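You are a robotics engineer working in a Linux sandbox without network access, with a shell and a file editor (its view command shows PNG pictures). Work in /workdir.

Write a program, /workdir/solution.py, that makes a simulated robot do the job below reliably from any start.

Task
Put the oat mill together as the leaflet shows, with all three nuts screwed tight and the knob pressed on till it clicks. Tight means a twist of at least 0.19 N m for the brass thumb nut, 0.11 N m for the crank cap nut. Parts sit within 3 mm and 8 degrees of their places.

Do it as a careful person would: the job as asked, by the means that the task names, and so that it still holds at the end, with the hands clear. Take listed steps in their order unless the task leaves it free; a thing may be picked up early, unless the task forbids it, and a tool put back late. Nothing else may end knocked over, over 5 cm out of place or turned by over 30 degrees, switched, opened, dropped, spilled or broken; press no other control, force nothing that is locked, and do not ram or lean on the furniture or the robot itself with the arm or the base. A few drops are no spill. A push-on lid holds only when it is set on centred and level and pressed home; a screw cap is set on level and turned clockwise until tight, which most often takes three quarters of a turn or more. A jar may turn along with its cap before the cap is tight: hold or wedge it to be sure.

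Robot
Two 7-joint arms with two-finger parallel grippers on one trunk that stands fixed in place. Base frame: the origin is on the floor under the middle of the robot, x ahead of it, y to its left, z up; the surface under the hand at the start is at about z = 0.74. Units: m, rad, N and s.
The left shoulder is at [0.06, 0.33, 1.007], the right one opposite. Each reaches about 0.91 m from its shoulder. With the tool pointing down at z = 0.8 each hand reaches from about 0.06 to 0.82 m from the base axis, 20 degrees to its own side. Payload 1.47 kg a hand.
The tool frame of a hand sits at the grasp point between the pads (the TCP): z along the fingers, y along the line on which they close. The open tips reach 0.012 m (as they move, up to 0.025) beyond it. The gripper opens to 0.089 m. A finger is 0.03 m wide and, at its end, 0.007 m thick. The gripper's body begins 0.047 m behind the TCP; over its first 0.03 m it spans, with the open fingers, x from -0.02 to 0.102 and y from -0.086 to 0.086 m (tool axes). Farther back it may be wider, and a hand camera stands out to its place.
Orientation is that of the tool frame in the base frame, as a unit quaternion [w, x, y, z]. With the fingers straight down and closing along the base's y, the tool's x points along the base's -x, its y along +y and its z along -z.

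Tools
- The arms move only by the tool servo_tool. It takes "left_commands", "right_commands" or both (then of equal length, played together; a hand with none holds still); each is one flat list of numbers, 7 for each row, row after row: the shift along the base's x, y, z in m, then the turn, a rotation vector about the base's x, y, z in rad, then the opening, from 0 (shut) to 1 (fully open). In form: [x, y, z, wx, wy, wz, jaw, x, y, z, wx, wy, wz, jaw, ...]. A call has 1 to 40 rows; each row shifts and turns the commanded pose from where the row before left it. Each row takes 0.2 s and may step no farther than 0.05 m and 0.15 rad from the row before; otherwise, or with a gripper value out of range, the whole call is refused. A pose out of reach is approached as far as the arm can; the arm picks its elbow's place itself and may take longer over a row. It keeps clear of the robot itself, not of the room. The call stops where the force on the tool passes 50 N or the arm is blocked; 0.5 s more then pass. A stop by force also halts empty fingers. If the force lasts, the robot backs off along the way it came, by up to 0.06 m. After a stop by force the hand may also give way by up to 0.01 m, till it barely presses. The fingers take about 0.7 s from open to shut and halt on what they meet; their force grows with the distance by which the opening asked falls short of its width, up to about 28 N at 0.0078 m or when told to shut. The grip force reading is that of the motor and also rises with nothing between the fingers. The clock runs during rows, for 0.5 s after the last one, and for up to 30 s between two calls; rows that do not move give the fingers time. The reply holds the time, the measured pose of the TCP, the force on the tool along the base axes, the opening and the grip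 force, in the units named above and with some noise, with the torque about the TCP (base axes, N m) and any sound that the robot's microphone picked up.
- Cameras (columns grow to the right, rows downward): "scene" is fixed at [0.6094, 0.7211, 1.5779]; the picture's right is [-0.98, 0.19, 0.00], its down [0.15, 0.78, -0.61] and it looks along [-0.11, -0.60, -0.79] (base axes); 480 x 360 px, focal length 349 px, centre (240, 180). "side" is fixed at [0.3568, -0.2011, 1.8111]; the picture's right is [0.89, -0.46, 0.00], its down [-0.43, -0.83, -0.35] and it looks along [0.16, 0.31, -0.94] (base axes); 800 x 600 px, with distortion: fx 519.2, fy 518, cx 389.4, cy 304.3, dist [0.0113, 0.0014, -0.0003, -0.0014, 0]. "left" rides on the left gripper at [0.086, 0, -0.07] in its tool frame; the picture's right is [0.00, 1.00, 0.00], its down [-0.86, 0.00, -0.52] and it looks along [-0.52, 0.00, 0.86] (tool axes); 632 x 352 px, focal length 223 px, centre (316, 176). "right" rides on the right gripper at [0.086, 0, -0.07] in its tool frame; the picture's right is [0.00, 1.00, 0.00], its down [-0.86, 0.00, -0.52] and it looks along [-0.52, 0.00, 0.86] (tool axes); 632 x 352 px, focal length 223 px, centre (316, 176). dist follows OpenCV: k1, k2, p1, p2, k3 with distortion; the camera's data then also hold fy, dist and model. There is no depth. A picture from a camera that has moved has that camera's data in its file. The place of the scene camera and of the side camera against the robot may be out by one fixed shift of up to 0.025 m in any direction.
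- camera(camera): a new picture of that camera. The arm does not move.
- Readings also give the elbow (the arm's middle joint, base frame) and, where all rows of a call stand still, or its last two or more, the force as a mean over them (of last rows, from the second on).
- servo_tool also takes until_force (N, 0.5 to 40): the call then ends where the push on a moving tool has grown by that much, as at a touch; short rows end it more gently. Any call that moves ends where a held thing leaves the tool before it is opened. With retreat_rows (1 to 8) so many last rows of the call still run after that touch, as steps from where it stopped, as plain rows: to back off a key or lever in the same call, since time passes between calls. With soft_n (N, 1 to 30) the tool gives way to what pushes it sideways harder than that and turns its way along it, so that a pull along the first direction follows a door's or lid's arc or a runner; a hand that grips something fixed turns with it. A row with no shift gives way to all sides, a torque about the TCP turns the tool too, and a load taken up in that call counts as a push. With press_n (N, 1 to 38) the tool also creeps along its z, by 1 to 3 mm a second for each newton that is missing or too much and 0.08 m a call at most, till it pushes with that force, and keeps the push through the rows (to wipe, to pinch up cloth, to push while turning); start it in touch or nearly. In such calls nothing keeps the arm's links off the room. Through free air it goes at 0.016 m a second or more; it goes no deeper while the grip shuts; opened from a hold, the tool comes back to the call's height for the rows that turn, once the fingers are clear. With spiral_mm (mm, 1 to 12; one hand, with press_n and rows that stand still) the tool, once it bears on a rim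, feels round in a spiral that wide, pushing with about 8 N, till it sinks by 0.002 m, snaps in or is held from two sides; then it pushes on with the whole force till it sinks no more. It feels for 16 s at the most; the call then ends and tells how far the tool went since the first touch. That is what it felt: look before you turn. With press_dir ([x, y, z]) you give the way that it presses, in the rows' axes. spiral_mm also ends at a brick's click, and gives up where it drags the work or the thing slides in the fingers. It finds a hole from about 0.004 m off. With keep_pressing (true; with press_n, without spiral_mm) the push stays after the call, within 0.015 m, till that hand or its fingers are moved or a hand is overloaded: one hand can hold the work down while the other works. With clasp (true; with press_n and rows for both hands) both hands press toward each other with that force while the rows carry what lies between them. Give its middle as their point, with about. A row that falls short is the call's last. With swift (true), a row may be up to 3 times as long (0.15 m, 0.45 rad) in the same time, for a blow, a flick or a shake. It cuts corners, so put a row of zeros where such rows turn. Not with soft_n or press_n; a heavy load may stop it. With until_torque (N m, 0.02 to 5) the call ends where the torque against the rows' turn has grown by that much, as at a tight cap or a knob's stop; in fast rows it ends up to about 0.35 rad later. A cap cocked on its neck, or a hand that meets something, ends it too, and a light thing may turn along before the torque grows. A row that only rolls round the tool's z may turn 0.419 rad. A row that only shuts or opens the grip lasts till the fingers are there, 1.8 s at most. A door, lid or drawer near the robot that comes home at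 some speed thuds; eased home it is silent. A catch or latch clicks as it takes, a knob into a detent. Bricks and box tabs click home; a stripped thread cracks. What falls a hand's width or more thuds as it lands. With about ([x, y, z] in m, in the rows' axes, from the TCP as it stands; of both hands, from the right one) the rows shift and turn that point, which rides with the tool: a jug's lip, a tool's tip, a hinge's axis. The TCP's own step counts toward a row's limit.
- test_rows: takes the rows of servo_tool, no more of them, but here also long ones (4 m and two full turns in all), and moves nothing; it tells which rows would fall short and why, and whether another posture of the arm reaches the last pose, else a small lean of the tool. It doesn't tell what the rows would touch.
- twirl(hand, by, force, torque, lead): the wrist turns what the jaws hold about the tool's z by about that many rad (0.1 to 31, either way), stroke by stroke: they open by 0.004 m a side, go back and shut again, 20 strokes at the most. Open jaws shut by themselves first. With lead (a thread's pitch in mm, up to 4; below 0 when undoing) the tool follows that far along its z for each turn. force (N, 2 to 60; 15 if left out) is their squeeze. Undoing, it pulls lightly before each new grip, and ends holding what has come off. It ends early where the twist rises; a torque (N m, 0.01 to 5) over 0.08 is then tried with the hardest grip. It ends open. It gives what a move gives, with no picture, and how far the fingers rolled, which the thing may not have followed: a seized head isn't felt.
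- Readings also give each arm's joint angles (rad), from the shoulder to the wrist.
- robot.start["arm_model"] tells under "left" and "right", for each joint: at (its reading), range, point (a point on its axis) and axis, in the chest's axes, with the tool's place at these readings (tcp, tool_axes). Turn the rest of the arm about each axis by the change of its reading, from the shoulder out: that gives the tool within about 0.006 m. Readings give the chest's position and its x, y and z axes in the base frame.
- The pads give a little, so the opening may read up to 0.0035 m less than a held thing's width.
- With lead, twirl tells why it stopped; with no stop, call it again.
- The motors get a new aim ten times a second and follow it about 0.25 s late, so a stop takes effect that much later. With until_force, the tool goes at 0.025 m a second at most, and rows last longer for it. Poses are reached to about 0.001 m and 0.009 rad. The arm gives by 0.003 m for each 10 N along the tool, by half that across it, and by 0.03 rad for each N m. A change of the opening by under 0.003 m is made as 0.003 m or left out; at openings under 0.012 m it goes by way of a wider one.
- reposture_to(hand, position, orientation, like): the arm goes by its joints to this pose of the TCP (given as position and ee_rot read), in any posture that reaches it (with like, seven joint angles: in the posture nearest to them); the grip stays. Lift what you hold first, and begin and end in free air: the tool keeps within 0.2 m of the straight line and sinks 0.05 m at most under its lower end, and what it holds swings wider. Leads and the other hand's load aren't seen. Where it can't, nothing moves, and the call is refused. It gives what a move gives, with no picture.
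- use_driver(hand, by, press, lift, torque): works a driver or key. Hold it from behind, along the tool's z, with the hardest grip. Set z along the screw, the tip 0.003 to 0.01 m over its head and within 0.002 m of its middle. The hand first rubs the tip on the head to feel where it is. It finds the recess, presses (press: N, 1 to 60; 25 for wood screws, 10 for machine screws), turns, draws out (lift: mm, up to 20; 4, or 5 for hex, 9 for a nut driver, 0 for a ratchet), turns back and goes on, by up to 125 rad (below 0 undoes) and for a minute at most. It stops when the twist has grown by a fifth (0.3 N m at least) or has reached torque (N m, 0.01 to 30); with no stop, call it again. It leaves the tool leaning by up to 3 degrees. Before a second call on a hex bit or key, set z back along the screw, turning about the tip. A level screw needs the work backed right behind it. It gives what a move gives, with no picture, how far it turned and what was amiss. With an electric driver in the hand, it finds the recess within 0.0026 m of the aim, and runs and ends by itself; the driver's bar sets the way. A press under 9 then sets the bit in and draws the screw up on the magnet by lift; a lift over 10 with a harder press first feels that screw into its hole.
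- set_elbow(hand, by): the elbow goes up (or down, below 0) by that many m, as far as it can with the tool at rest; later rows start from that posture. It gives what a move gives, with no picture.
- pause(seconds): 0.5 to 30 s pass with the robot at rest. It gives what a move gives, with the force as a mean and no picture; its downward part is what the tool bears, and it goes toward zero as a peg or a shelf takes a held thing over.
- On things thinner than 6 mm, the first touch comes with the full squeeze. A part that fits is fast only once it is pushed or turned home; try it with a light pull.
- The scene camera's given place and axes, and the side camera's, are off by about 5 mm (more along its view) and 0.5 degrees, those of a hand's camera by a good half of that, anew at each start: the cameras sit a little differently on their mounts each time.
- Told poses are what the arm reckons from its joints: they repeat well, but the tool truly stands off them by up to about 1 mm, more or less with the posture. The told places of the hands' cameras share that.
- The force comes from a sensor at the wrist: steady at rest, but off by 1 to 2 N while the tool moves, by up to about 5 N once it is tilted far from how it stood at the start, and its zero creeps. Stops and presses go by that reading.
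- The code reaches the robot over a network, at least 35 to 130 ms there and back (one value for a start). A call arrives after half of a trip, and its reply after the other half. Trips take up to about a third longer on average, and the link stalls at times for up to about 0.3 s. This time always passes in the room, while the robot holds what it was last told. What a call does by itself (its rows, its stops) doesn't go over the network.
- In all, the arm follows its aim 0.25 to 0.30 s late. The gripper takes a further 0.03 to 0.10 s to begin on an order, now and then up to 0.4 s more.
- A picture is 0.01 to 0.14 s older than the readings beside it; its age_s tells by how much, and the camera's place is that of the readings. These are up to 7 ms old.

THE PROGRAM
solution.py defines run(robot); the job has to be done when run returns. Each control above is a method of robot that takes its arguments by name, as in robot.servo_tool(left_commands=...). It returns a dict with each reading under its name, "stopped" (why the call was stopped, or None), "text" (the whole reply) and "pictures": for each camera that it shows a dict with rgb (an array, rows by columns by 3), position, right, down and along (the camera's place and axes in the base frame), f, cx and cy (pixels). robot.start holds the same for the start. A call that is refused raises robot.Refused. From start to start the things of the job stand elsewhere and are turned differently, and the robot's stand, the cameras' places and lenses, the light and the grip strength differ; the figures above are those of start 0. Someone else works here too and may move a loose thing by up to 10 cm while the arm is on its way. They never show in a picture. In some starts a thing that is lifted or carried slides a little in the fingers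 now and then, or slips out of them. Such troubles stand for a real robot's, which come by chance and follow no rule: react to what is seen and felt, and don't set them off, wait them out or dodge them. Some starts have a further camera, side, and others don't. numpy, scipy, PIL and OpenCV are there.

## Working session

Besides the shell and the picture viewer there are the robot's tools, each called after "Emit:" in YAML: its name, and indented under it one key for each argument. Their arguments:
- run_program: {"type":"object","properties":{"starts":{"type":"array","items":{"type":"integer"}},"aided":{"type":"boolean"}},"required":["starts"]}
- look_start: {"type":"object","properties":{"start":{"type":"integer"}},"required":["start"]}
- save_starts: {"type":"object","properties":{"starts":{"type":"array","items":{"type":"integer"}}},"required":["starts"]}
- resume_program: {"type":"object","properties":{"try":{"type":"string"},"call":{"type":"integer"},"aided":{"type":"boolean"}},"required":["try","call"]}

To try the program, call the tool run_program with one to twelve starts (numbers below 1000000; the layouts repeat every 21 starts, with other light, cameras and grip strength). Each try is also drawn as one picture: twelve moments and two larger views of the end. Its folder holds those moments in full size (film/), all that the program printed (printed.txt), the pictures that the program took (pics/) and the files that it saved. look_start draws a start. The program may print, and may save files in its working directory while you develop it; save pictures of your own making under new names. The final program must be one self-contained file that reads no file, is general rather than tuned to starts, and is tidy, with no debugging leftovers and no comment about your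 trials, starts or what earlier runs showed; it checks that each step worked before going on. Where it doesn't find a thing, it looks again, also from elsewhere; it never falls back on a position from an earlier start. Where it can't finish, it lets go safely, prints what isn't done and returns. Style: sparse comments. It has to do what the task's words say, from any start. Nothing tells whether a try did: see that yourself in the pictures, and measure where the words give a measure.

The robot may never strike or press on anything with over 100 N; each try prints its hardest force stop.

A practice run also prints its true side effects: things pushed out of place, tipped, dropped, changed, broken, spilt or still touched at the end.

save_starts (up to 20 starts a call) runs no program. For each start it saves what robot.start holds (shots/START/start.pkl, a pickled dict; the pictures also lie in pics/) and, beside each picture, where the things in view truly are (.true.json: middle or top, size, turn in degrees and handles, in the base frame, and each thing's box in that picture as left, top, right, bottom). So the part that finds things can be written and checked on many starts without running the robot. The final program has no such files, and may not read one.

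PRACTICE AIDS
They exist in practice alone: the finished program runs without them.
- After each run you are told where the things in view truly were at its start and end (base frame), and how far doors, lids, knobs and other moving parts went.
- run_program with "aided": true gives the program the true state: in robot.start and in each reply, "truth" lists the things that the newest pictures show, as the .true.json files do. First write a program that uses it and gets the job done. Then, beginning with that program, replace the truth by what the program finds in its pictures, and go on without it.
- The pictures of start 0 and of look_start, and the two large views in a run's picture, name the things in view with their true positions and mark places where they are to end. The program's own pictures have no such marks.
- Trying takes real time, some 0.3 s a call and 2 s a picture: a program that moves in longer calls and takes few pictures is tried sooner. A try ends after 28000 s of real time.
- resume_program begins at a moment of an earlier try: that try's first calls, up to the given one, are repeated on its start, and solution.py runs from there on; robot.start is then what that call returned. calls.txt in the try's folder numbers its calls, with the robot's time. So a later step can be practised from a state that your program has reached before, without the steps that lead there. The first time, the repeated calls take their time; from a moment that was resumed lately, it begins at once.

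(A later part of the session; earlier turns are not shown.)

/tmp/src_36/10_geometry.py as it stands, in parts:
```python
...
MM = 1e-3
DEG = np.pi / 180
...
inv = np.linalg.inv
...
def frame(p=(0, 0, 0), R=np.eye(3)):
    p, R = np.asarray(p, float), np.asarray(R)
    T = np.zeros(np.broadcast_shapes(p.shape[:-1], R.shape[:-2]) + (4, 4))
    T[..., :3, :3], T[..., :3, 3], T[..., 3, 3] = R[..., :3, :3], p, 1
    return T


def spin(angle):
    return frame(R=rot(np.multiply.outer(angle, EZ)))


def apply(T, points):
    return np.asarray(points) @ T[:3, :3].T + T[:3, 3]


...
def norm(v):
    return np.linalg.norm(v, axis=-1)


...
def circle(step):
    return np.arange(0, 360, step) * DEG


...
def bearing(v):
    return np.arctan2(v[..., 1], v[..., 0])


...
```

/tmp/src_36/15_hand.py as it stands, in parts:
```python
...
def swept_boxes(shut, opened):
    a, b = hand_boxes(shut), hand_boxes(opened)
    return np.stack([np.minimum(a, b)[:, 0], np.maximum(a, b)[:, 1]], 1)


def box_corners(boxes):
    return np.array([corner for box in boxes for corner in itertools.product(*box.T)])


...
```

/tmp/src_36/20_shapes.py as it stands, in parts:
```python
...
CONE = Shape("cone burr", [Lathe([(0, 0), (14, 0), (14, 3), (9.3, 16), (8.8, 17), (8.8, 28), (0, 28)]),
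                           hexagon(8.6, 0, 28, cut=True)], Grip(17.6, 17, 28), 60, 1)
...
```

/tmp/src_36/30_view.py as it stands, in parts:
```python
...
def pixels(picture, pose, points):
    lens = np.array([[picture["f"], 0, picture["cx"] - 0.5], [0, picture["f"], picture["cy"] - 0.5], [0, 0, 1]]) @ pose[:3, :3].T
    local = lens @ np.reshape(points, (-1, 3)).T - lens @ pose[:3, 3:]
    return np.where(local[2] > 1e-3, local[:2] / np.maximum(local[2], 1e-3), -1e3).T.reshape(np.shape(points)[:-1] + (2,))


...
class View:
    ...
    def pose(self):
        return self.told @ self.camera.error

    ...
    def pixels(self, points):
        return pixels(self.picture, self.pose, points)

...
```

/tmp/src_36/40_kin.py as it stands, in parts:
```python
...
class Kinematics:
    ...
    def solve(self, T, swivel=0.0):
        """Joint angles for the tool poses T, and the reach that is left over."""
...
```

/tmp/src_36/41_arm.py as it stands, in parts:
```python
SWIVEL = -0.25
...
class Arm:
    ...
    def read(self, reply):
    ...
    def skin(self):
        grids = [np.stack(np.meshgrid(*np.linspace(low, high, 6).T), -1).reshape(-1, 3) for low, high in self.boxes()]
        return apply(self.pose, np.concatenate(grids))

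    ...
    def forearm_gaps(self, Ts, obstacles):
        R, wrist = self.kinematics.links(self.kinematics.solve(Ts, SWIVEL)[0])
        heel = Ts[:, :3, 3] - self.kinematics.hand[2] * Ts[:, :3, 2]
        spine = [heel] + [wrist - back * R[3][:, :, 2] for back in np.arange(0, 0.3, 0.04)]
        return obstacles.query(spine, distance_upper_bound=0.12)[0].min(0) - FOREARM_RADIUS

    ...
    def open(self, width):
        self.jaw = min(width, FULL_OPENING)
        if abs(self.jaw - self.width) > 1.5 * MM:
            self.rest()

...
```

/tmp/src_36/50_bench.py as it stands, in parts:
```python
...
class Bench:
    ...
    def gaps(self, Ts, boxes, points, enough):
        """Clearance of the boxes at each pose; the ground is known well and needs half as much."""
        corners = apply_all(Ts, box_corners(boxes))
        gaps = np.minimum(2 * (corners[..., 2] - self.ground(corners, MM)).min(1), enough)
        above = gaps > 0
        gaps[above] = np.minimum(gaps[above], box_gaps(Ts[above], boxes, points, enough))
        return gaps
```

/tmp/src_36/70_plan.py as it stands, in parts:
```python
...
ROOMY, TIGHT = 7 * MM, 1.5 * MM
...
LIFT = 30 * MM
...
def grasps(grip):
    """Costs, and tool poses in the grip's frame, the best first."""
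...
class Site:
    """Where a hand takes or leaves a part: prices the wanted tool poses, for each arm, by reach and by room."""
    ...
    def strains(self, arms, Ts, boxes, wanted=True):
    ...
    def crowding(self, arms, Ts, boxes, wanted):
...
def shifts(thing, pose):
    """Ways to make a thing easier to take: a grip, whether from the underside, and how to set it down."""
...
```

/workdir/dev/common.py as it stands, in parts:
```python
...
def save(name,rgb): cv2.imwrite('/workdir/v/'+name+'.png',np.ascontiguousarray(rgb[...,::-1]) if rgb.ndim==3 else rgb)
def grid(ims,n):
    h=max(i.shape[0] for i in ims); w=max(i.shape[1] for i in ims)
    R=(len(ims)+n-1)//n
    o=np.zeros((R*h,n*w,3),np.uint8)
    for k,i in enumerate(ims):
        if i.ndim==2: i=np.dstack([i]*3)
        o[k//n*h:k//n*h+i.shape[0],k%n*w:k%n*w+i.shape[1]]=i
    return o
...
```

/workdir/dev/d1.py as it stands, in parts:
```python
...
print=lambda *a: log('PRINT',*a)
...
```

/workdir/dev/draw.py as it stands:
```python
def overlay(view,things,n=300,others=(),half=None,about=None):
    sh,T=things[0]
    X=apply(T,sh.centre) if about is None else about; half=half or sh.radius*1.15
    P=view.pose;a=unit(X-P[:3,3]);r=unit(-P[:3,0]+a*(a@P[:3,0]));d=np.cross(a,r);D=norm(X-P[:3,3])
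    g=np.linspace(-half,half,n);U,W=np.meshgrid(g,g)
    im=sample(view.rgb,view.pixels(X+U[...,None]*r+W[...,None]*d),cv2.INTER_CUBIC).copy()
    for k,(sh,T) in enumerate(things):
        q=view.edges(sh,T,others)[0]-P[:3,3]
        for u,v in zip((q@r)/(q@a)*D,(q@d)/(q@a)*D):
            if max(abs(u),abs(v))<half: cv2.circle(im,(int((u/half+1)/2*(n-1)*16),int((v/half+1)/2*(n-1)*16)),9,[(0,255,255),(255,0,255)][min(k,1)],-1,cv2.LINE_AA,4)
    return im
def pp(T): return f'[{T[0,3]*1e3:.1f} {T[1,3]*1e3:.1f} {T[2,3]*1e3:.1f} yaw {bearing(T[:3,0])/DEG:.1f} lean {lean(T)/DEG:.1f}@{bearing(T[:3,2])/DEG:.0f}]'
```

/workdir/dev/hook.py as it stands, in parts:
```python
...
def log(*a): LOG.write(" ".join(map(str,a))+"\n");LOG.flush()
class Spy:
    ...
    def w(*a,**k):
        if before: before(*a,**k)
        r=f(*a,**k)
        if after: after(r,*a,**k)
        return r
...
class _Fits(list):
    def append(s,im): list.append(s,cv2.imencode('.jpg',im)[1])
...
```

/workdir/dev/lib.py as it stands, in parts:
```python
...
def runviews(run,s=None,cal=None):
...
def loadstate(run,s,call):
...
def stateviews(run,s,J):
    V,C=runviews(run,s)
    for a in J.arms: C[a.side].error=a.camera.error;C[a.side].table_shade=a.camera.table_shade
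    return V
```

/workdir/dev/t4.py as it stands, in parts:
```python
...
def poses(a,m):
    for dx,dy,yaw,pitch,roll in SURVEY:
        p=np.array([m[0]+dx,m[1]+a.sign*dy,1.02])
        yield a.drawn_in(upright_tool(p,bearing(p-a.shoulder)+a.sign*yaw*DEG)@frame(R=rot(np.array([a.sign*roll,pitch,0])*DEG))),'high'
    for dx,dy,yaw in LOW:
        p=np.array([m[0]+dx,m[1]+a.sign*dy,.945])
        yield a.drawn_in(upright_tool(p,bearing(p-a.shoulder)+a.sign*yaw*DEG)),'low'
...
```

```bash
cd /workdir; cat src/70_plan.py src/15_hand.py
```

```text
# Choosing grasps

PITCHES = np.r_[-35:40:5, 40:100:10] * DEG
ROOMY, TIGHT = 7 * MM, 1.5 * MM
SPREADS = ((16 * MM, 0), (7 * MM, 0.5))
RELEASE = 9 * MM
LIFT = 30 * MM
FAIR = 7.5
OVERTURNED = 115 * DEG

Plan = collections.namedtuple("Plan", "cost arm grip grasp spread")


def purchase(grip, grasp):
    """Length in millimetres over which the pads bear on the part."""
    tip = fingertip(grip.width)
    middle = apply(grasp, tip * EZ)[0]
    best = 0
    for x in middle + np.arange(-12, 13, 4) * MM if len(grip.offsets) > 1 else [0]:
        on_pad = apply(inv(grasp), x * EX + spread(grip.low, grip.high, 0.5)[:, None] * EZ * MM)
        inset = np.minimum(15 * MM - abs(on_pad[:, 0]), 19 * MM - abs(tip - 19 * MM - on_pad[:, 2]))
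        best = max(best, 0.5 * (inset / (4 * MM)).clip(0, 1).sum())
    return best


@functools.lru_cache(30)
def grasps(grip):
    """Costs, and tool poses in the grip's frame, the best first."""
    found = []
    tip = fingertip(grip.width)
    heights = np.arange(max(grip.low - 5, grip.high - 34), grip.high + 6, 1.5 if grip.high - grip.low < 25 else 2.5)
    for pitch, x, aside, z in itertools.product(PITCHES, grip.offsets, (0, -4, 4, -8, 8), heights):
        if aside and len(grip.offsets) > 1:
            continue
        grasp = frame(np.array([x + aside, 0, z]) * MM, DOWN @ rot(pitch * EY)) @ frame(-tip * EZ)
        hold = purchase(grip, grasp)
        if hold > 2.2:
            weakness = 6 / min(hold, 30) + 5 / (1 + min(purchase(grip, shifted(grasp, 6 * MM * EZ)), 24))
            found.append((weakness + abs(x) / 50 + abs(aside) / 25 + 0.3 * abs(pitch) + 0.2 * (pitch < 0), grasp))
    return tuple(map(np.array, zip(*sorted(found, key=by_rating))))


class Site:
    """Where a hand takes or leaves a part: prices the wanted tool poses, for each arm, by reach and by room."""

    def __init__(self, bench, pose, rise, without=None, keep_out=np.zeros((0, 3))):
        self.bench, self.pose, self.rise = bench, pose, rise
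        points = np.r_[bench.obstacles(without), keep_out]
        self.points, self.tree = points[norm(points - pose[:3, 3]) < 0.4], cKDTree(points)

    def strains(self, arms, Ts, boxes, wanted=True):
        costs = np.full((len(arms), *Ts.shape[:-2]), np.inf)
        above = Ts[..., 2, 3] + (Ts[..., 2, :3] @ box_corners(boxes).T).min(-1) > self.bench.table
        for arm, own, asked in zip(arms, costs, np.broadcast_to(wanted & above, costs.shape)):
            if asked.any():
                own[asked] = np.maximum(arm.strain(Ts[asked]), arm.strain(shifted(Ts[asked], self.rise * EZ)))
        for T in self.bench.failed_grasps:
            costs += 2 * np.exp(-(((Ts - T) * [1.2, 1.2, 1.2, 30]) ** 2).sum((-1, -2)))
        return costs

    def crowding(self, arms, Ts, boxes, wanted):
        gaps = np.zeros(Ts.shape[:-2])
        gaps[wanted.any(0)] = self.bench.gaps(Ts[wanted.any(0)], boxes, self.points, ROOMY)
        costs = np.where(wanted & (gaps > TIGHT), 4 * (1 - gaps / ROOMY) ** 3, np.inf)
        for arm, own, asked in zip(arms, costs, np.isfinite(costs)):
            if asked.any():
                own[asked] += np.where(arm.forearm_gaps(Ts[asked], self.tree) > TIGHT, 0, np.inf)
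        return costs

    def choose(self, arms, Ts, boxes):
        """The arm and the index of the tool pose that suit best."""
        costs = self.strains(arms, Ts, boxes)
        costs += self.crowding(arms, Ts, boxes, np.isfinite(costs))
        if not np.isfinite(costs).any():
            raise Trouble("the hand cannot get there")
        a, k = np.unravel_index(costs.argmin(), costs.shape)
        return arms[a], k


def plan_grasp(arms, shape, grip, source, target, from_below=False):
    """The best grasp that suits both sites; its cost is infinite if there is none."""
    width, yaws = grip.width, grip.yaws
    fits = abs(wrap(yaws[:, None] - yaws, (shape.period or DEG) if grip is shape.grip else 2 * np.pi)) < DEG
    sides = grip.frame @ spin(yaws) @ turned(np.eye(4), from_below * np.pi * EY, (grip.low + grip.high) / 2 * MM * EZ)
    weaknesses, poses = grasps(grip)
    boxes = swept_boxes(width, width + RELEASE)
    best = Plan(np.inf, None, grip, None, None)

    def at_best_turn(costs):
        return np.where(fits, costs[..., None, :], np.inf).min(-1)

    def promising(costs):
        return costs < best.cost - 0.1

    for batch in np.split(np.arange(len(poses)), np.arange(1, len(poses) ** 0.5, dtype=int) ** 2):
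        spun = sides @ poses[batch, None]
        here, there = source.pose @ spun, target.pose @ spun
        costs = weaknesses[batch, None] + source.strains(arms, here, boxes, promising(weaknesses[batch, None] + slant(here)))
        leaving = target.strains(arms, there, boxes, promising(at_best_turn(costs) + slant(there)))
        leaving += target.crowding(arms, there, boxes, promising(at_best_turn(costs) + leaving))
        costs += at_best_turn(leaving)
        kept = promising(costs).any(0)
        costs[:, kept] += np.where(box_gaps(spun[kept], hand_boxes(width + 3 * MM), shape.skin, MM) > 0, 0, np.inf)
        for opening, extra in SPREADS:
            total = costs + extra + source.crowding(arms, here, swept_boxes(width, width + opening), promising(costs + extra))
            if promising(total).any():
                a, g, k = np.unravel_index(total.argmin(), total.shape)
                best = Plan(total[a, g, k], arms[a], grip, spun[g, k], opening)
    return best


def rough_grips(thing):
    """Grips across the thing's middle as it lies; good enough to move it to a better place."""
    ways = heading(circle(5)[:36])
    points = thing.skin - thing.centre
    along, across = points @ ways.T, points @ np.cross(EZ, ways).T
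    low, high = (pick(np.where(abs(across) < 0.016, along, np.nan), axis=0) for pick in (np.nanmin, np.nanmax))
    axis = thing.pose[:3, 0 if thing.shape.long else 2]
    lengthwise = round(bearing(axis) / DEG / 5)
    for askew in (0, 18, 2, -2, 15, -15, 5, -5):
        k, top = (lengthwise + askew) % 36, 0.8 * points[:, 2].max() / MM if abs(askew) < 9 else 3
        if high[k] - low[k] < 0.075:
            at = frame(thing.centre + (high + low)[k] / 2 * ways[k], spin(bearing(ways[k])))
            yield Grip((high - low)[k] / MM, -6, top, (0, 180), at=inv(thing.pose) @ at)


def rests(shape, tilt=0, drop=0):
    """Ways to set the shape down: turned about the vertical, tilted by so many degrees and let go so many millimetres up."""
    yaws = circle(60) if tilt else np.arange(0, shape.period or 1, 60 * DEG) + np.pi / 2
    return spin(yaws) @ frame(drop * MM * EZ, rot((tilt or 15 * (shape is CRANK)) * DEG * EY))


def resting_sites(bench, thing, spot, ways):
    for rest in ways:
        T = frame(spot, rest) @ frame(-thing.shape.centre)
        site = Site(bench, shifted(T, (spot + rest[:3, 3] - apply(T, thing.shape.skin).min(0)) * EZ), LIFT, thing)
        if site.tree.query(apply(site.pose, thing.shape.skin), distance_upper_bound=0.01)[0].min() > 5 * MM:
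            yield site


def shifts(thing, pose):
    """Ways to make a thing easier to take: a grip, whether from the underside, and how to set it down."""
    shape, as_it_lies = thing.shape, spin(circle(120 if 1 < lean(pose) < 2.5 else 360)[::-1]) @ frame(R=pose)
    if lean(pose) > OVERTURNED:
        yield shape.grip, True, rests(shape, 70) if shape.radius > 0.025 else rests(shape, 88, 10)
        yield shape.grip, True, as_it_lies
    else:
        yield PIN_GRIP if shape is CRANK and lean(pose) > 1 else shape.grip, False, rests(shape)
    for grip in rough_grips(thing):
        on_edge = shape in SLATS and 1 < lean(pose) < OVERTURNED
        yield grip, False, shifted(as_it_lies @ frame(R=rot(0.45 * swing(EZ, pose[2, :3]))), 6 * MM * EZ) if on_edge else as_it_lies


def plan_fetch(bench, arms, shape, target_without):
    """How to take a loose thing of this shape: the plan, the thing, its pose, and a site if it must be set down first."""
    sources = [(thing, Site(bench, T, LIFT, thing)) for thing in bench.loose if thing.shape is shape
               for T in (thing.pose, reversed_pose(shape, thing.pose))[:1 + (shape in REVERSIBLE and lean(thing.pose) > 1)]]
    best = min(((plan_grasp(arms, shape, shape.grip, source, target_without(thing)), thing, source.pose, None)
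                for thing, source in sources), key=lambda option: option[0].cost)
    for thing, source in sources:
        for grip, from_below, ways in shifts(thing, source.pose):
            if best[0].cost < FAIR or plan_grasp(arms, shape, grip, source, source, from_below).arm is None:
                continue
            for spot in bench.free_spots(shape, 3):
                for site in resting_sites(bench, thing, spot, (rest for rest in ways if best[0].cost >= FAIR)):
                    plan = plan_grasp(arms, shape, grip, source, site, from_below)
                    if plan.arm and not 30 * DEG < lean(site.pose) < lean(source.pose) - 20 * DEG:
                        onward = plan_grasp(arms, shape, shape.grip, site, target_without(thing)).cost
                        plan = plan._replace(cost=(FAIR + max(plan.cost, min(onward, 5 * FAIR))) / 2)
                    if plan.cost < best[0].cost - 0.5:
                        best = plan, thing, source.pose, site
                if best[0].cost < 1.5 * FAIR:
                    break
    return best


def upright_axes(pose):
    """Axes in the tool frame: across the held part, along the closing line, and along the part."""
    z = pose[:3, 2]
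    x = unit(np.cross(EY, z))
    return np.c_[x, np.cross(z, x), z]


def squared(grip, pose):
    """The part's pose in the tool frame once the pads have centred and straightened it."""
    pose = pose @ grip.frame
    pads = apply(inv(pose), 0.017 * EZ)
    pivot = apply(pose, [pads[0] * (len(grip.offsets) > 1), 0, np.clip(pads[2], grip.low * MM, grip.high * MM)])
    closing = bearing(pose[1, :3])
    if grip.flat:
        closing -= min(wrap(closing - np.pi / 2 - grip.yaws), key=abs)
    return shifted(turned(pose, swing(pose[:3, :3] @ heading(closing), EY), pivot), -pivot[1] * EY) @ inv(grip.frame)


# The hand, in its tool frame

FULL_OPENING = 0.0887
FINGERTIPS = (0, 1, 4, 5)


def fingertip(width):
    """How far the tips reach beyond the tool's origin; they swing on links as they shut."""
    return np.sqrt(0.055 ** 2 - (0.0355 - (FULL_OPENING - width) / 2) ** 2) - 0.030


def finger_outline(width):
    """Points and tangents along the edges that the fingertips show to the hand's camera."""
    sides = np.array([[[-10, 0, -2.1], [9, 0, -2.1]], [[-14.3, 0, -33], [-14.3, 0, -8]],
                      [[15, 3.5, -2.2], [15, 5.5, -2.2]], [[15, 7.45, -5], [15, 7.45, -16]]])
    sides = sides * MM + [0, width / 2, fingertip(width)]
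    first, last = np.r_[sides, sides * [1, -1, 1]].transpose(1, 0, 2)
    return np.concatenate(np.linspace(first, last, 12, axis=1)), np.repeat(unit(last - first), 12, 0)


def hand_boxes(width):
    h, t = width / 2 / MM, fingertip(width) / MM
    finger = np.array([[[-15.5, h, t - 10], [15.5, h + 7, t]],
                       [[-15.5, h, t - 40], [15.5, h + 12, t - 10]],
                       [[-14, h, t - 70], [14, h + 26, t - 40]],
                       [[-8, h, -90], [8, min(h + 53, 87), t - 52]]])
    body = [[[-22, -54, -60], [26, 54, -47]], [[-26, -54, -77], [28, 54, -60]], [[-32, -54, -100], [32, 54, -77]],
            [[-40, -54, -190], [40, 54, -100]], [[-60, -17, -130], [80, 17, -80]], [[70, -17, -104], [114, 17, -65]],
            [[-55, -55, -290], [55, 55, -190]]]
    return np.concatenate([finger, np.sort(finger * [1, -1, 1], axis=1), body]) * MM


def swept_boxes(shut, opened):
    a, b = hand_boxes(shut), hand_boxes(opened)
    return np.stack([np.minimum(a, b)[:, 0], np.maximum(a, b)[:, 1]], 1)


def box_corners(boxes):
    return np.array([corner for box in boxes for corner in itertools.product(*box.T)])


def box_gaps(Ts, boxes, points, enough):
    """For each pose of the boxes, their least distance from the points; that of the fingertips counts double."""
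    gaps = np.full(len(Ts), float(enough))
    low, high = boxes[:, 0].min(0) - enough, boxes[:, 1].max(0) + enough
    for first in range(0, len(Ts), 72):
        batch = Ts[first:first + 72]
        corners = apply_all(batch, box_corners(boxes))
        near = points[((points > corners.min((0, 1)) - enough) & (points < corners.max((0, 1)) + enough)).all(1)]
        back = np.float32(inv(batch))
        local = back[:, :3, :3] @ np.float32(near.T) + back[:, :3, 3:]
        owner, index = np.nonzero(((local > np.float32(low)[:, None]) & (local < np.float32(high)[:, None])).all(1))
        local = np.ascontiguousarray(local[owner, :, index].T)
        for k, (a, b) in enumerate(np.float32(boxes[..., None])):
            distance = (abs(local - (a + b) / 2) - (b - a) / 2).max(0) * (2 if k in FINGERTIPS else 1)
            close = distance < enough
            np.minimum.at(gaps, first + owner[close], np.float64(distance[close]))
    return gaps
```

```bash
cd /workdir/dev; sed -n 13,40p lib.py | cut -c1-220; cat > q1.py <<'E'
from lib import *
V=runviews(37,113)
V=[x for x in V if isinstance(x,list)][0]
ims=[V[i].rgb for i in (107,113,114,115)]
ims=[cv2.resize(np.ascontiguousarray(im[40:340,166:466]),(500,500),interpolation=cv2.INTER_CUBIC) for im in ims]
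save('a',grid(ims,2))
E
python q1.py
```

```text
def rundir(run,s=None): return glob.glob(f'/workdir/runs/{run:03d}_start{"*" if s is None else s}')[0]
SHAPES={sh.name:sh for sh in [*NAMES.values(),BASE]}
def runviews(run,s=None,cal=None):
    f=open(rundir(run,s)+'/views.pkl','rb');V=[]
    while f.peek(1): V.append(pickle.load(f))
    if isinstance(V[0],list): V=V[0]
    for v in V:
        if v['rgb'].ndim<3: v['rgb']=cv2.imdecode(v['rgb'],1)
    W,C=mkviews(V)
    for v,w in zip(V,W):
        if v.get('held'): w.load=[Thing(SHAPES[v['held'][0]],v['tool']@v['held'][1])]
        if 'error' in v: C[v['side']].error=v['error']
    for i,w in enumerate(W): w.n=i
    for h,x in (cal or {}).items(): x=np.array(x);C[h].error=frame(x[:3]*MM,rot(x[3:]*DEG))
    return W,C
def vplane(v,O,U,W,ur,vr,s=6,step=5):
    Pp=v.pose;return plane(dict(v.picture,position=Pp[:3,3],right=Pp[:3,0],down=Pp[:3,1],along=Pp[:3,2]),O,U,W,ur,vr,s,step)
def survey(s,run=18):
    CAL=pickle.load(open(f'/workdir/dev/cal{run}.pkl','rb'));V,C=runviews(run,s,{h:CAL[s,h] for h in('left','right')})
    return V[:15]+V[19:36]+V[40:],CAL[s]
def pmap(f,xs):
    import multiprocessing as mp
    cv2.setNumThreads(1)
    with mp.get_context('fork').Pool(2) as p: return p.map(f,xs,1)
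def bench(s,run=18):
    f=f'/workdir/dev/cache_b{run}_{s}.pkl';A={sh.name:sh for sh in globals().values() if isinstance(sh,Shape)}
    class Pk(pickle.Pickler):
        def persistent_id(s,o): return o.name if isinstance(o,Shape) else None
```

View /workdir/v/a.png

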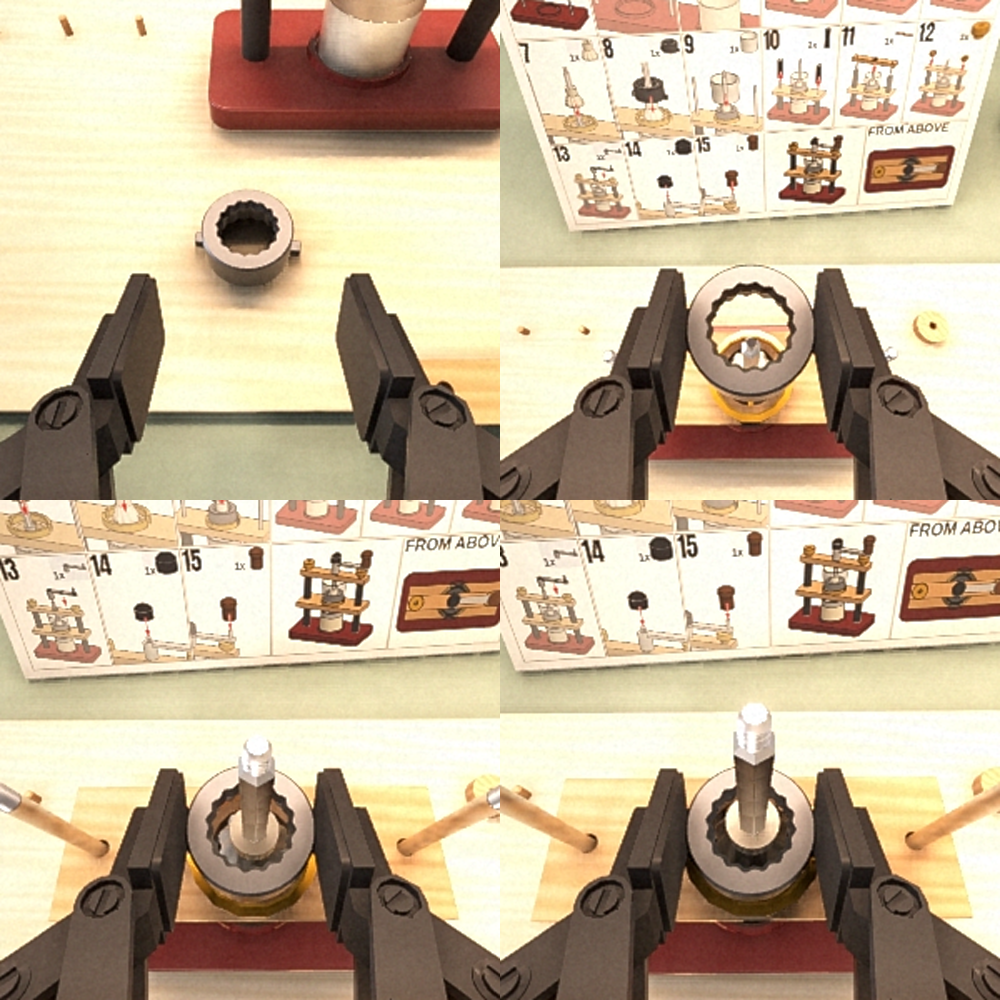

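```bash
cd /workdir; cat > dev/q2.py <<'E'
import glob,re
out=[]
for f in sorted(glob.glob('/workdir/runs/0[23]*_start*/log.txt')):
    L=open(f).read().split('\n');cur=None
    for i,l in enumerate(L):
        m=re.search(r'fit_load ring burr .*\[(\S+) \S+ (\S+) yaw (\S+) lean ([\d.]+).*\] \[(.*)\] ag',l)
        if m: w=re.search(r' w([\d.]+)',L[i-1]);cur=[f[14:-8],abs((float(m[3])+90)%180-90),180-float(m[4]),w and w[1],m[5].split()[-1],0,False,[]]
        elif cur and 'PROBING' in l: cur[5]+=1;cur[7].append(re.search(r'z([\d.]+)',l)[1])
        elif cur and 'sunk ring' in l: cur[6]=True
        elif cur and (l.startswith('STEP') or l.startswith('PLAN')):
            if cur[6]: out.append(cur)
            cur=None
out.sort(key=lambda c:c[1])
print('; '.join(f"y{c[1]:.0f} p{c[2]:.0f} w{c[3]}"+(f" N{c[5]}@{c[7][0]} {c[0]}" if c[5] else '') for c in out))
E
python dev/q2.py
```

```text
y0 p30 w43.9; y0 p30 w44.0; y0 p30 w43.9; y0 p30 w44.0 N15@95.5 032_start70; y0 p30 w44.0 N5@95.1 031_start49; y1 p30 w44.1; y11 p30 w43.2; y12 p30 w43.2; y12 p30 w43.2 N1@97.0 034_start98; y80 p60 w43.2; y80 p60 w43.2; y80 p60 w43.1; y85 p60 w43.2 N5@95.1 034_start69; y89 p60 w44.1; y90 p50 w44.0; y90 p50 w44.0; y90 p50 w44.2; y90 p51 w44.0; y90 p59 w44.1; y90 p30 w44.0 N1@96.0 032_start68; y90 p60 w44.1 N2@93.0 034_start80; y90 p49 w44.0; y90 p60 w43.9; y90 p50 w44.0 N1@96.2 037_start105; y90 p60 w43.5 N40@96.0 037_start113; y90 p60 w43.2 N40@96.2 037_start113; y90 p60 w43.2 N40@96.2 037_start113; y90 p60 w43.9 N28@92.7 028_start38; y90 p50 w43.9; y90 p60 w44.0; y90 p56 w44.0; y90 p50 w44.0; y90 p60 w43.9; y90 p60 w43.5 N40@95.9 037_start113; y90 p60 w43.9; y90 p50 w44.1; y90 p60 w43.9 N1@94.6 029_start55; y90 p60 w44.0; y90 p51 w43.9; y90 p60 w44.0; y90 p50 w44.0; y90 p30 w43.9; y90 p60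 w43.9; y90 p50 w44.0; y90 p50 w44.0; y90 p60 w43.9; y90 p60 w44.0; y90 p60 w44.0; y90 p50 w44.0 N1@97.3 032_start82
```

```bash
cd /workdir; grep -n "class Grip" -A14 src/20_shapes.py </dev/null; cat src/40_kin.py | sed -n 1,60p; grep -n "def strain" -B3 -A22 src/41_arm.py </dev/null; dev/lg 037 107 325 346 170 | grep -v repos </dev/stdin | tail -16; ls runs/037_start107/*.pkl | xargs -n1 basename | tr '\n' ' '
```

```text
162:class Grip:
163-    """Where the pads may bear on a part: all round it, or on flats that face the given bearings."""
164-
165-    def __init__(self, width, low, high, flats=(), offsets=(0,), at=np.eye(4)):
166-        self.width, self.low, self.high, self.flat, self.offsets = width * MM, low, high, bool(flats), offsets
167-        self.frame = at
168-        self.yaws = (np.array(flats or range(0, 360, 10)) - 90) * DEG
169-
170-
171-ROD_X, PIN_X = 66, 75
172-SIDES = (90, 270)
173-ROD_HOLES = [tube(0, 3.6, 0, 12, x=x, cut=True) for x in (-ROD_X, ROD_X)]
174-RODS = [Lathe([(0, 19), (3, 19), (2.8, 168), (0, 168)], x=x) for x in (-ROD_X, ROD_X)]
175-
176-BOARD = Shape("board", [block(-360, 360, 160, -9, 0)], period=180, step=6)


# Arms

class Kinematics:
    """Closed-form postures of one arm with its elbow up, worked out from the robot's own arm model."""

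    def __init__(self, model, chest):
        T, points, axes = np.eye(4), [], []
        for point, axis, angle in zip(model["point"], model["axis"], model["at"]):
            points.append(apply(T, point))
            axes.append(T[:3, :3] @ axis)
            T = T @ turned(np.eye(4), -angle * unit(np.array(axis)), np.array(point))
        self.signs = np.sign(np.sum(axes, axis=1))
        self.limits = np.array(model["range"])
        self.shoulder = points[0] + chest
        self.upper, self.fore = points[3] - points[0], points[4] - points[3]
        self.hand = apply(T, model["tcp"]) - points[4]
        self.mount = np.round(T[:3, :3] @ np.array(model["tool_axes"]).T)

    def solve(self, T, swivel=0.0):
        """Joint angles for the tool poses T, and the reach that is left over."""
        R, z = T[:, :3, :3], T[:, :3, 2]
        heel = T[:, :3, 3] - self.hand[2] * z - self.shoulder
        a, b = norm(self.upper), norm(self.fore)
        straight = np.arccos(self.upper @ self.fore / (a * b))
        along = unit(heel * [1, 1, 0]) - 0.5 * EZ
        for _ in range(5):
            wrist = heel + self.hand[0] * unit(along - dot(along, z)[:, None] * z)
            span, out = norm(wrist), unit(wrist)
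            elbow = straight + np.arccos(np.clip((span ** 2 - a * a - b * b) / (2 * a * b), -1, 1))
            bend = rot(elbow[:, None] * EY)
            local = unit(self.upper + bend @ self.fore)
            side = unit(np.cross(EZ, out))
            side = side * np.cos(swivel) + np.cross(out, side) * np.sin(swivel)
            shoulder = (np.stack([out, side, np.cross(out, side)], 2)
                        @ np.stack([local, EY + 0 * local, np.cross(local, EY)], 1))
            along = (shoulder @ bend)[:, :, 2]
        first = self.euler(shoulder)
        flip = abs(first[:, 2]) > np.pi / 2
        first[flip] = wrap(first[flip] * [1, -1, 1] + [np.pi, 0, np.pi])
        last = self.euler((shoulder @ bend).transpose(0, 2, 1) @ R @ self.mount.T)
        return np.c_[first, elbow, last] * self.signs, a + b - span

    def links(self, joints):
        """Turns of the seven links, and the place of the wrist."""
        R = list(itertools.accumulate((rot(q[:, None] * axis) for q, axis in zip((joints * self.signs).T, [EZ, EY] * 4)), np.matmul))
        return R, self.shoulder + R[2] @ self.upper + R[3] @ self.fore

    def tool(self, joints):
        R, wrist = self.links(joints)
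        return frame(wrist + R[5] @ self.hand, R[6] @ self.mount)

    @staticmethod
    def euler(R):
        return np.c_[bearing(R[:, :, 2]), lean(R), np.arctan2(R[:, 2, 1], -R[:, 2, 0])]
78-    def posture(self, T):
79-        return self.kinematics.solve(T[None], SWIVEL)[0][0]
80-
81:    def strain(self, Ts):
82-        """How awkward each tool pose is for the arm; infinite where it is out of reach."""
83-        q, spare = self.kinematics.solve(Ts, SWIVEL)
84-        low, high = self.kinematics.limits.T
85-        room = np.min(np.c_[q - low, high - q, q[:, 5], 2.25 - abs(q[:, 4])], axis=1)
86-        cost = (1 - spare / 0.02).clip(0) + (1 - room / 0.6).clip(0) + slant(Ts)
87-        to_other = apply_all(Ts, np.array([0 * EZ, -0.25 * EZ])) - (self.shoulder * [1, -1, 1] + PARKING)
88-        return np.where((spare > 2 * MM) & (room > 0.2) & (norm(to_other[..., :2]).min(1) > 0.2), cost, np.inf)
89-
90-    def reaches(self, Ts):
91-        return np.isfinite(self.strain(Ts))
92-
93-    def forearm_gaps(self, Ts, obstacles):
94-        R, wrist = self.kinematics.links(self.kinematics.solve(Ts, SWIVEL)[0])
95-        heel = Ts[:, :3, 3] - self.kinematics.hand[2] * Ts[:, :3, 2]
96-        spine = [heel] + [wrist - back * R[3][:, :, 2] for back in np.arange(0, 0.3, 0.04)]
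97-        return obstacles.query(spine, distance_upper_bound=0.12)[0].min(0) - FOREARM_RADIUS
98-
99-    def drawn_in(self, T):
100-        """T, or the nearest pose within reach on the way from it to the shoulder."""
101-        inward = unit((self.shoulder - T[:3, 3]) * [1, 1, 0])
102-        Ts = shifted(T, np.arange(0, 0.3, 0.01)[:, None] * inward)
103-        return Ts[np.argmax(self.reaches(Ts))]
PLAN cone burr [796.0 -360.4 739.5 yaw -146.7 lean 0.0@156] cost 2.3 right pitch 25 w 18+16 cpu 195
 #332 533s r servo 3 [0. 0. 0.] -> [632.5 -60.3 946.3] F [-0.2 0.3 -0.3] w34.0
 #333 535s r servo 2 [ 0. 0. 33.6] -> [632.5 -60.4 980.6] F [-0.3 0.3 -0.1] w34.0
 #335 540s r servo 4 [ 0. 0. -75.] -> [ 769.9 -385.7 830.2] F [-0.2 0.2 -0.2] w34.0
 fit34 pick cone burr v[103] [796.1 -360.8 739.5 yaw -146.7 lean 0.0@-132] moved [ 0.1 -0.4 0. ] [ 0. -0. 0.] ag 0.52
 #337 541s r servo 1 [ 6.3 5.4 -18.1] -> [ 775.9 -379.6 811.9] F [ 0. 0.7 -0.1] w34.0
 #338 544s r servo 11 [ 12.3 11.6 -36.3] uf6} -> [ 788.2 -367.4 776.4] F [-0.1 0.3 -0.3] w34.0 M [-0.03 -0.04 -0.02]
 fit35 pick cone burr v[103, 104] [795.8 -360.7 739.5 yaw -90.6 lean 0.0@22] moved [-0.3 0.1 0. ] [-0. 0. 0.1] ag 0.53
 #340 546s r servo 3 [0. 0. 0.] -> [ 788.2 -367.6 776.9] F [-0.4 0.2 0.9] w17.9
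 fit36 fit_load cone burr v[105] [-6.2 -0.1 38.3 yaw 130.8 lean 155.2@-0] moved [ 0.2 -0.1 0.1] [ 0.1 0. -0.2] ag 0.53
 #342 548s r servo 7 [ 0. 0. 30.] -> [ 787.9 -367.7 806. ] F [-0.1 0.3 -0.6] w17.9
 load [-6.2 -0.1 38.4 yaw 130.8 lean 155.2@0] v106 ag 0.70/0.75
 #344 550s r servo 9 [ 0. 0. 225.] -> [ 787.9 -368.1 949.5] F [ 0. 0.2 -0.4] w0.0 {'stopped': 'stopped in row 6 (right hand): the held thing left the tool', 'heard': 'thu
PRINT Trying again: the cone burr slipped out of the fingers.
STEP 6 cone burr call 344
 #345 552s r servo 3 [0. 0. 0.] -> [ 788.1 -368. 949.7] F [ 0. 0.1 -0.3] w88.8
fits.pkl state125.pkl state158.pkl state186.pkl state199.pkl state258.pkl state302.pkl state331.pkl state344.pkl state388.pkl state400.pkl state412.pkl state424.pkl state436.pkl state97.pkl views.pkl 
```

```bash
cd /workdir/dev; grep -n "def slant" -A8 ../src/41_arm.py </dev/null; grep -n "def gaps" -A14 ../src/50_bench.py </dev/null; cat > q3.py <<'E'
from lib import *
J=loadstate(37,107,400)
b=J.bench
th=[t for t in b.loose if t.shape is CONE][0];print(pp(th.pose),th.centre,b.table)
print([ (c.skin.min(0).round(3),c.skin.max(0).round(3)) for c in b.leaflet])
arm=J.arms[1];print(arm.shoulder,norm(arm.kinematics.upper)+norm(arm.kinematics.fore),arm.kinematics.hand)
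src=Site(b,th.pose,LIFT,th)
for grip,fb,ways in shifts(th,th.pose):
    sides=grip.frame@spin(grip.yaws);w,poses=grasps(grip)
    here=src.pose@(sides@poses[:,None]);boxes=swept_boxes(grip.width,grip.width+7*MM)
    Ts=here.reshape(-1,4,4);sp=arm.kinematics.solve(Ts,SWIVEL)[1]
    above=Ts[...,2,3]+(Ts[...,2,:3]@box_corners(boxes).T).min(-1)>b.table
    c=src.strains([arm],here,boxes);c2=src.crowding([arm],here,boxes,np.isfinite(c))
    print('w',round(grip.width*1e3,1),'closing',round(bearing(here[0,0][:3,1])/DEG),len(Ts),'best spare',sp[above].max().round(4) if above.any() else None,np.isfinite(c).sum(),np.isfinite(c+c2).sum())
E
python q3.py
```

```text
13:def slant(Ts):
14-    """Cost of a tool that does not point down."""
15-    return (np.pi - lean(Ts)) ** 2
16-
17-
18-class Arm:
19-    def __init__(self, robot, side):
20-        self.robot, self.side = robot, side
21-        self.sign = 1 if side == "left" else -1
173:    def gaps(self, Ts, boxes, points, enough):
174-        """Clearance of the boxes at each pose; the ground is known well and needs half as much."""
175-        corners = apply_all(Ts, box_corners(boxes))
176-        gaps = np.minimum(2 * (corners[..., 2] - self.ground(corners, MM)).min(1), enough)
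177-        above = gaps > 0
178-        gaps[above] = np.minimum(gaps[above], box_gaps(Ts[above], boxes, points, enough))
179-        return gaps
[824.2 -407.7 754.5 yaw 98.3 lean 101.0@1] [ 0.8379 -0.4075  0.7518] 0.7394553201970034
[(array([ 0.769, -0.276,  0.739]), array([0.934, 0.155, 1.004]))]
[ 0.0598 -0.33    1.0071] 0.6487776017683442 [-0.0759 -0.0001  0.2468]
w 17.6 closing 98 29592 best spare -0.1012 0 0
w 31.8 closing 0 2698 best spare -0.0529 0 0
w 28.0 closing 90 1406 best spare 0.0917 121 0
w 32.8 closing 10 2698 best spare -0.03 0 0
w 33.0 closing 170 2698 best spare -0.0547 0 0
w 29.3 closing 75 1406 best spare 0.1014 67 0
w 28.8 closing 105 1406 best spare 0.0867 160 0
w 35.2 closing 25 2698 best spare 0.0169 200 0
w 35.4 closing 155 2698 best spare -0.0193 0 0
```

```bash
cd /workdir/dev; cat >> q3.py <<'E'
    ok=np.isfinite(c[0])
    if ok.any():
        T=here[ok];g=b.gaps(T,boxes,src.points,ROOMY);g0=b.gaps(T,boxes,np.zeros((1,3)),ROOMY);f=arm.forearm_gaps(T,src.tree)
        print('   gaps',g.max(),'ground',g0.max(),'fore',f.max())
        k=g0.argmax();loc=apply(inv(T[k]),src.points);hit=np.any([((loc>a)&(loc<e)).all(1) for a,e in boxes],0);print('   ',src.points[hit][:4].round(3).tolist(),hit.sum())
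print(b.scenery[norm(b.scenery-th.centre)<.08].round(3).tolist()[:12])
E
python q3.py | tail -22 | cut -c1-300; grep -n "def obstacles" -B1 -A8 ../src/50_bench.py </dev/null; grep -n "scenery" ../src/50_bench.py </dev/null;  grep -n "def ground" -A10 ../src/50_bench.py </dev/null
```

```text
[824.2 -407.7 754.5 yaw 98.3 lean 101.0@1] [ 0.8379 -0.4075  0.7518] 0.7394553201970034
[(array([ 0.769, -0.276,  0.739]), array([0.934, 0.155, 1.004]))]
[ 0.0598 -0.33    1.0071] 0.6487776017683442 [-0.0759 -0.0001  0.2468]
w 17.6 closing 98 29592 best spare -0.1012 0 0
w 31.8 closing 0 2698 best spare -0.0529 0 0
w 28.0 closing 90 1406 best spare 0.0917 121 0
   gaps -0.005652248859405518 ground 0.007 fore inf
    [[0.828, -0.426, 0.754], [0.831, -0.423, 0.754], [0.846, -0.429, 0.754], [0.858, -0.426, 0.754]] 15
w 32.8 closing 10 2698 best spare -0.03 0 0
w 33.0 closing 170 2698 best spare -0.0547 0 0
w 29.3 closing 75 1406 best spare 0.1014 67 0
   gaps -0.00857584923505783 ground 0.007 fore inf
    [[0.837, -0.435, 0.754], [0.828, -0.426, 0.754], [0.846, -0.429, 0.754], [0.846, -0.393, 0.754]] 14
w 28.8 closing 105 1406 best spare 0.0867 160 0
   gaps -0.004391394555568695 ground 0.007 fore inf
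    [[0.837, -0.435, 0.754], [0.831, -0.423, 0.754], [0.852, -0.417, 0.754], [0.837, -0.435, 0.779]] 9
w 35.2 closing 25 2698 best spare 0.0169 200 0
   gaps -0.006977420300245285 ground 0.007 fore inf
    [[0.819, -0.423, 0.754], [0.819, -0.42, 0.754], [0.822, -0.42, 0.754], [0.864, -0.405, 0.754]] 10
w 35.4 closing 155 2698 best spare -0.0193 0 0
[[0.819, -0.483, 0.754], [0.825, -0.486, 0.754], [0.819, -0.48, 0.754], [0.825, -0.471, 0.754], [0.831, -0.48, 0.754], [0.843, -0.477, 0.754], [0.855, -0.471, 0.754], [0.867, -0.474, 0.754], [0.876, -0.471, 0.754], [0.819, -0.462, 0.754], [0.828, -0.462, 0.754], [0.831, -0.465, 0.754]]
169-
170:    def obstacles(self, without=None):
171-        return np.concatenate([self.scenery] + [thing.skin for thing in self.things(without)])
172-
173-    def gaps(self, Ts, boxes, points, enough):
174-        """Clearance of the boxes at each pose; the ground is known well and needs half as much."""
175-        corners = apply_all(Ts, box_corners(boxes))
176-        gaps = np.minimum(2 * (corners[..., 2] - self.ground(corners, MM)).min(1), enough)
177-        above = gaps > 0
178-        gaps[above] = np.minimum(gaps[above], box_gaps(Ts[above], boxes, points, enough))
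90:        self.scenery = np.concatenate([apply(self.board.pose, BOARD.creases), *self.walls(local[..., 0], floor)])
171:        return np.concatenate([self.scenery] + [thing.skin for thing in self.things(without)])
119:    def ground(self, points, rim=0.0):
120-        return self.table - BOARD.box[0, 2] * self.on_board(points, rim)
121-
122-    def levelled(self, shape, T):
123-        """The pose set square on the ground, if it is nearly so and nothing can be propping the shape up."""
124-        if shape in REVERSIBLE and lean(T) > np.pi / 2:
125-            T = reversed_pose(shape, T)
126-        if shape is AXLE and lean(T) > 1:
127-            return T @ spin(bearing(T[2]) + np.pi / 2)
128-        flat = turned(T, swing(T[:3, 2], EZ), apply(T, shape.centre))
129-        foot = apply(flat, shape.creases[shape.creases[:, 2] < MM])
```

```bash
cd /workdir/dev; cat > q4.py <<'E'
from lib import *
J=loadstate(37,107,400);b=J.bench
V=stateviews(37,107,J)
V=V[0] if isinstance(V,tuple) else V
th=[t for t in b.loose if t.shape is CONE][0]
P=b.scenery[norm(b.scenery-th.centre)<.15]
ims=[]
for v in V[-4:-2]:
    im=cv2.resize(v.rgb,None,fx=1.3,fy=1.3)
    for p in v.pixels(P[P[:,2]<.76]): cv2.circle(im,tuple(np.int32(p*1.3)),1,(255,0,0),-1)
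    ims.append(im)
save('a',grid(ims,2))
E
python q4.py
```

```text
(no output)
```

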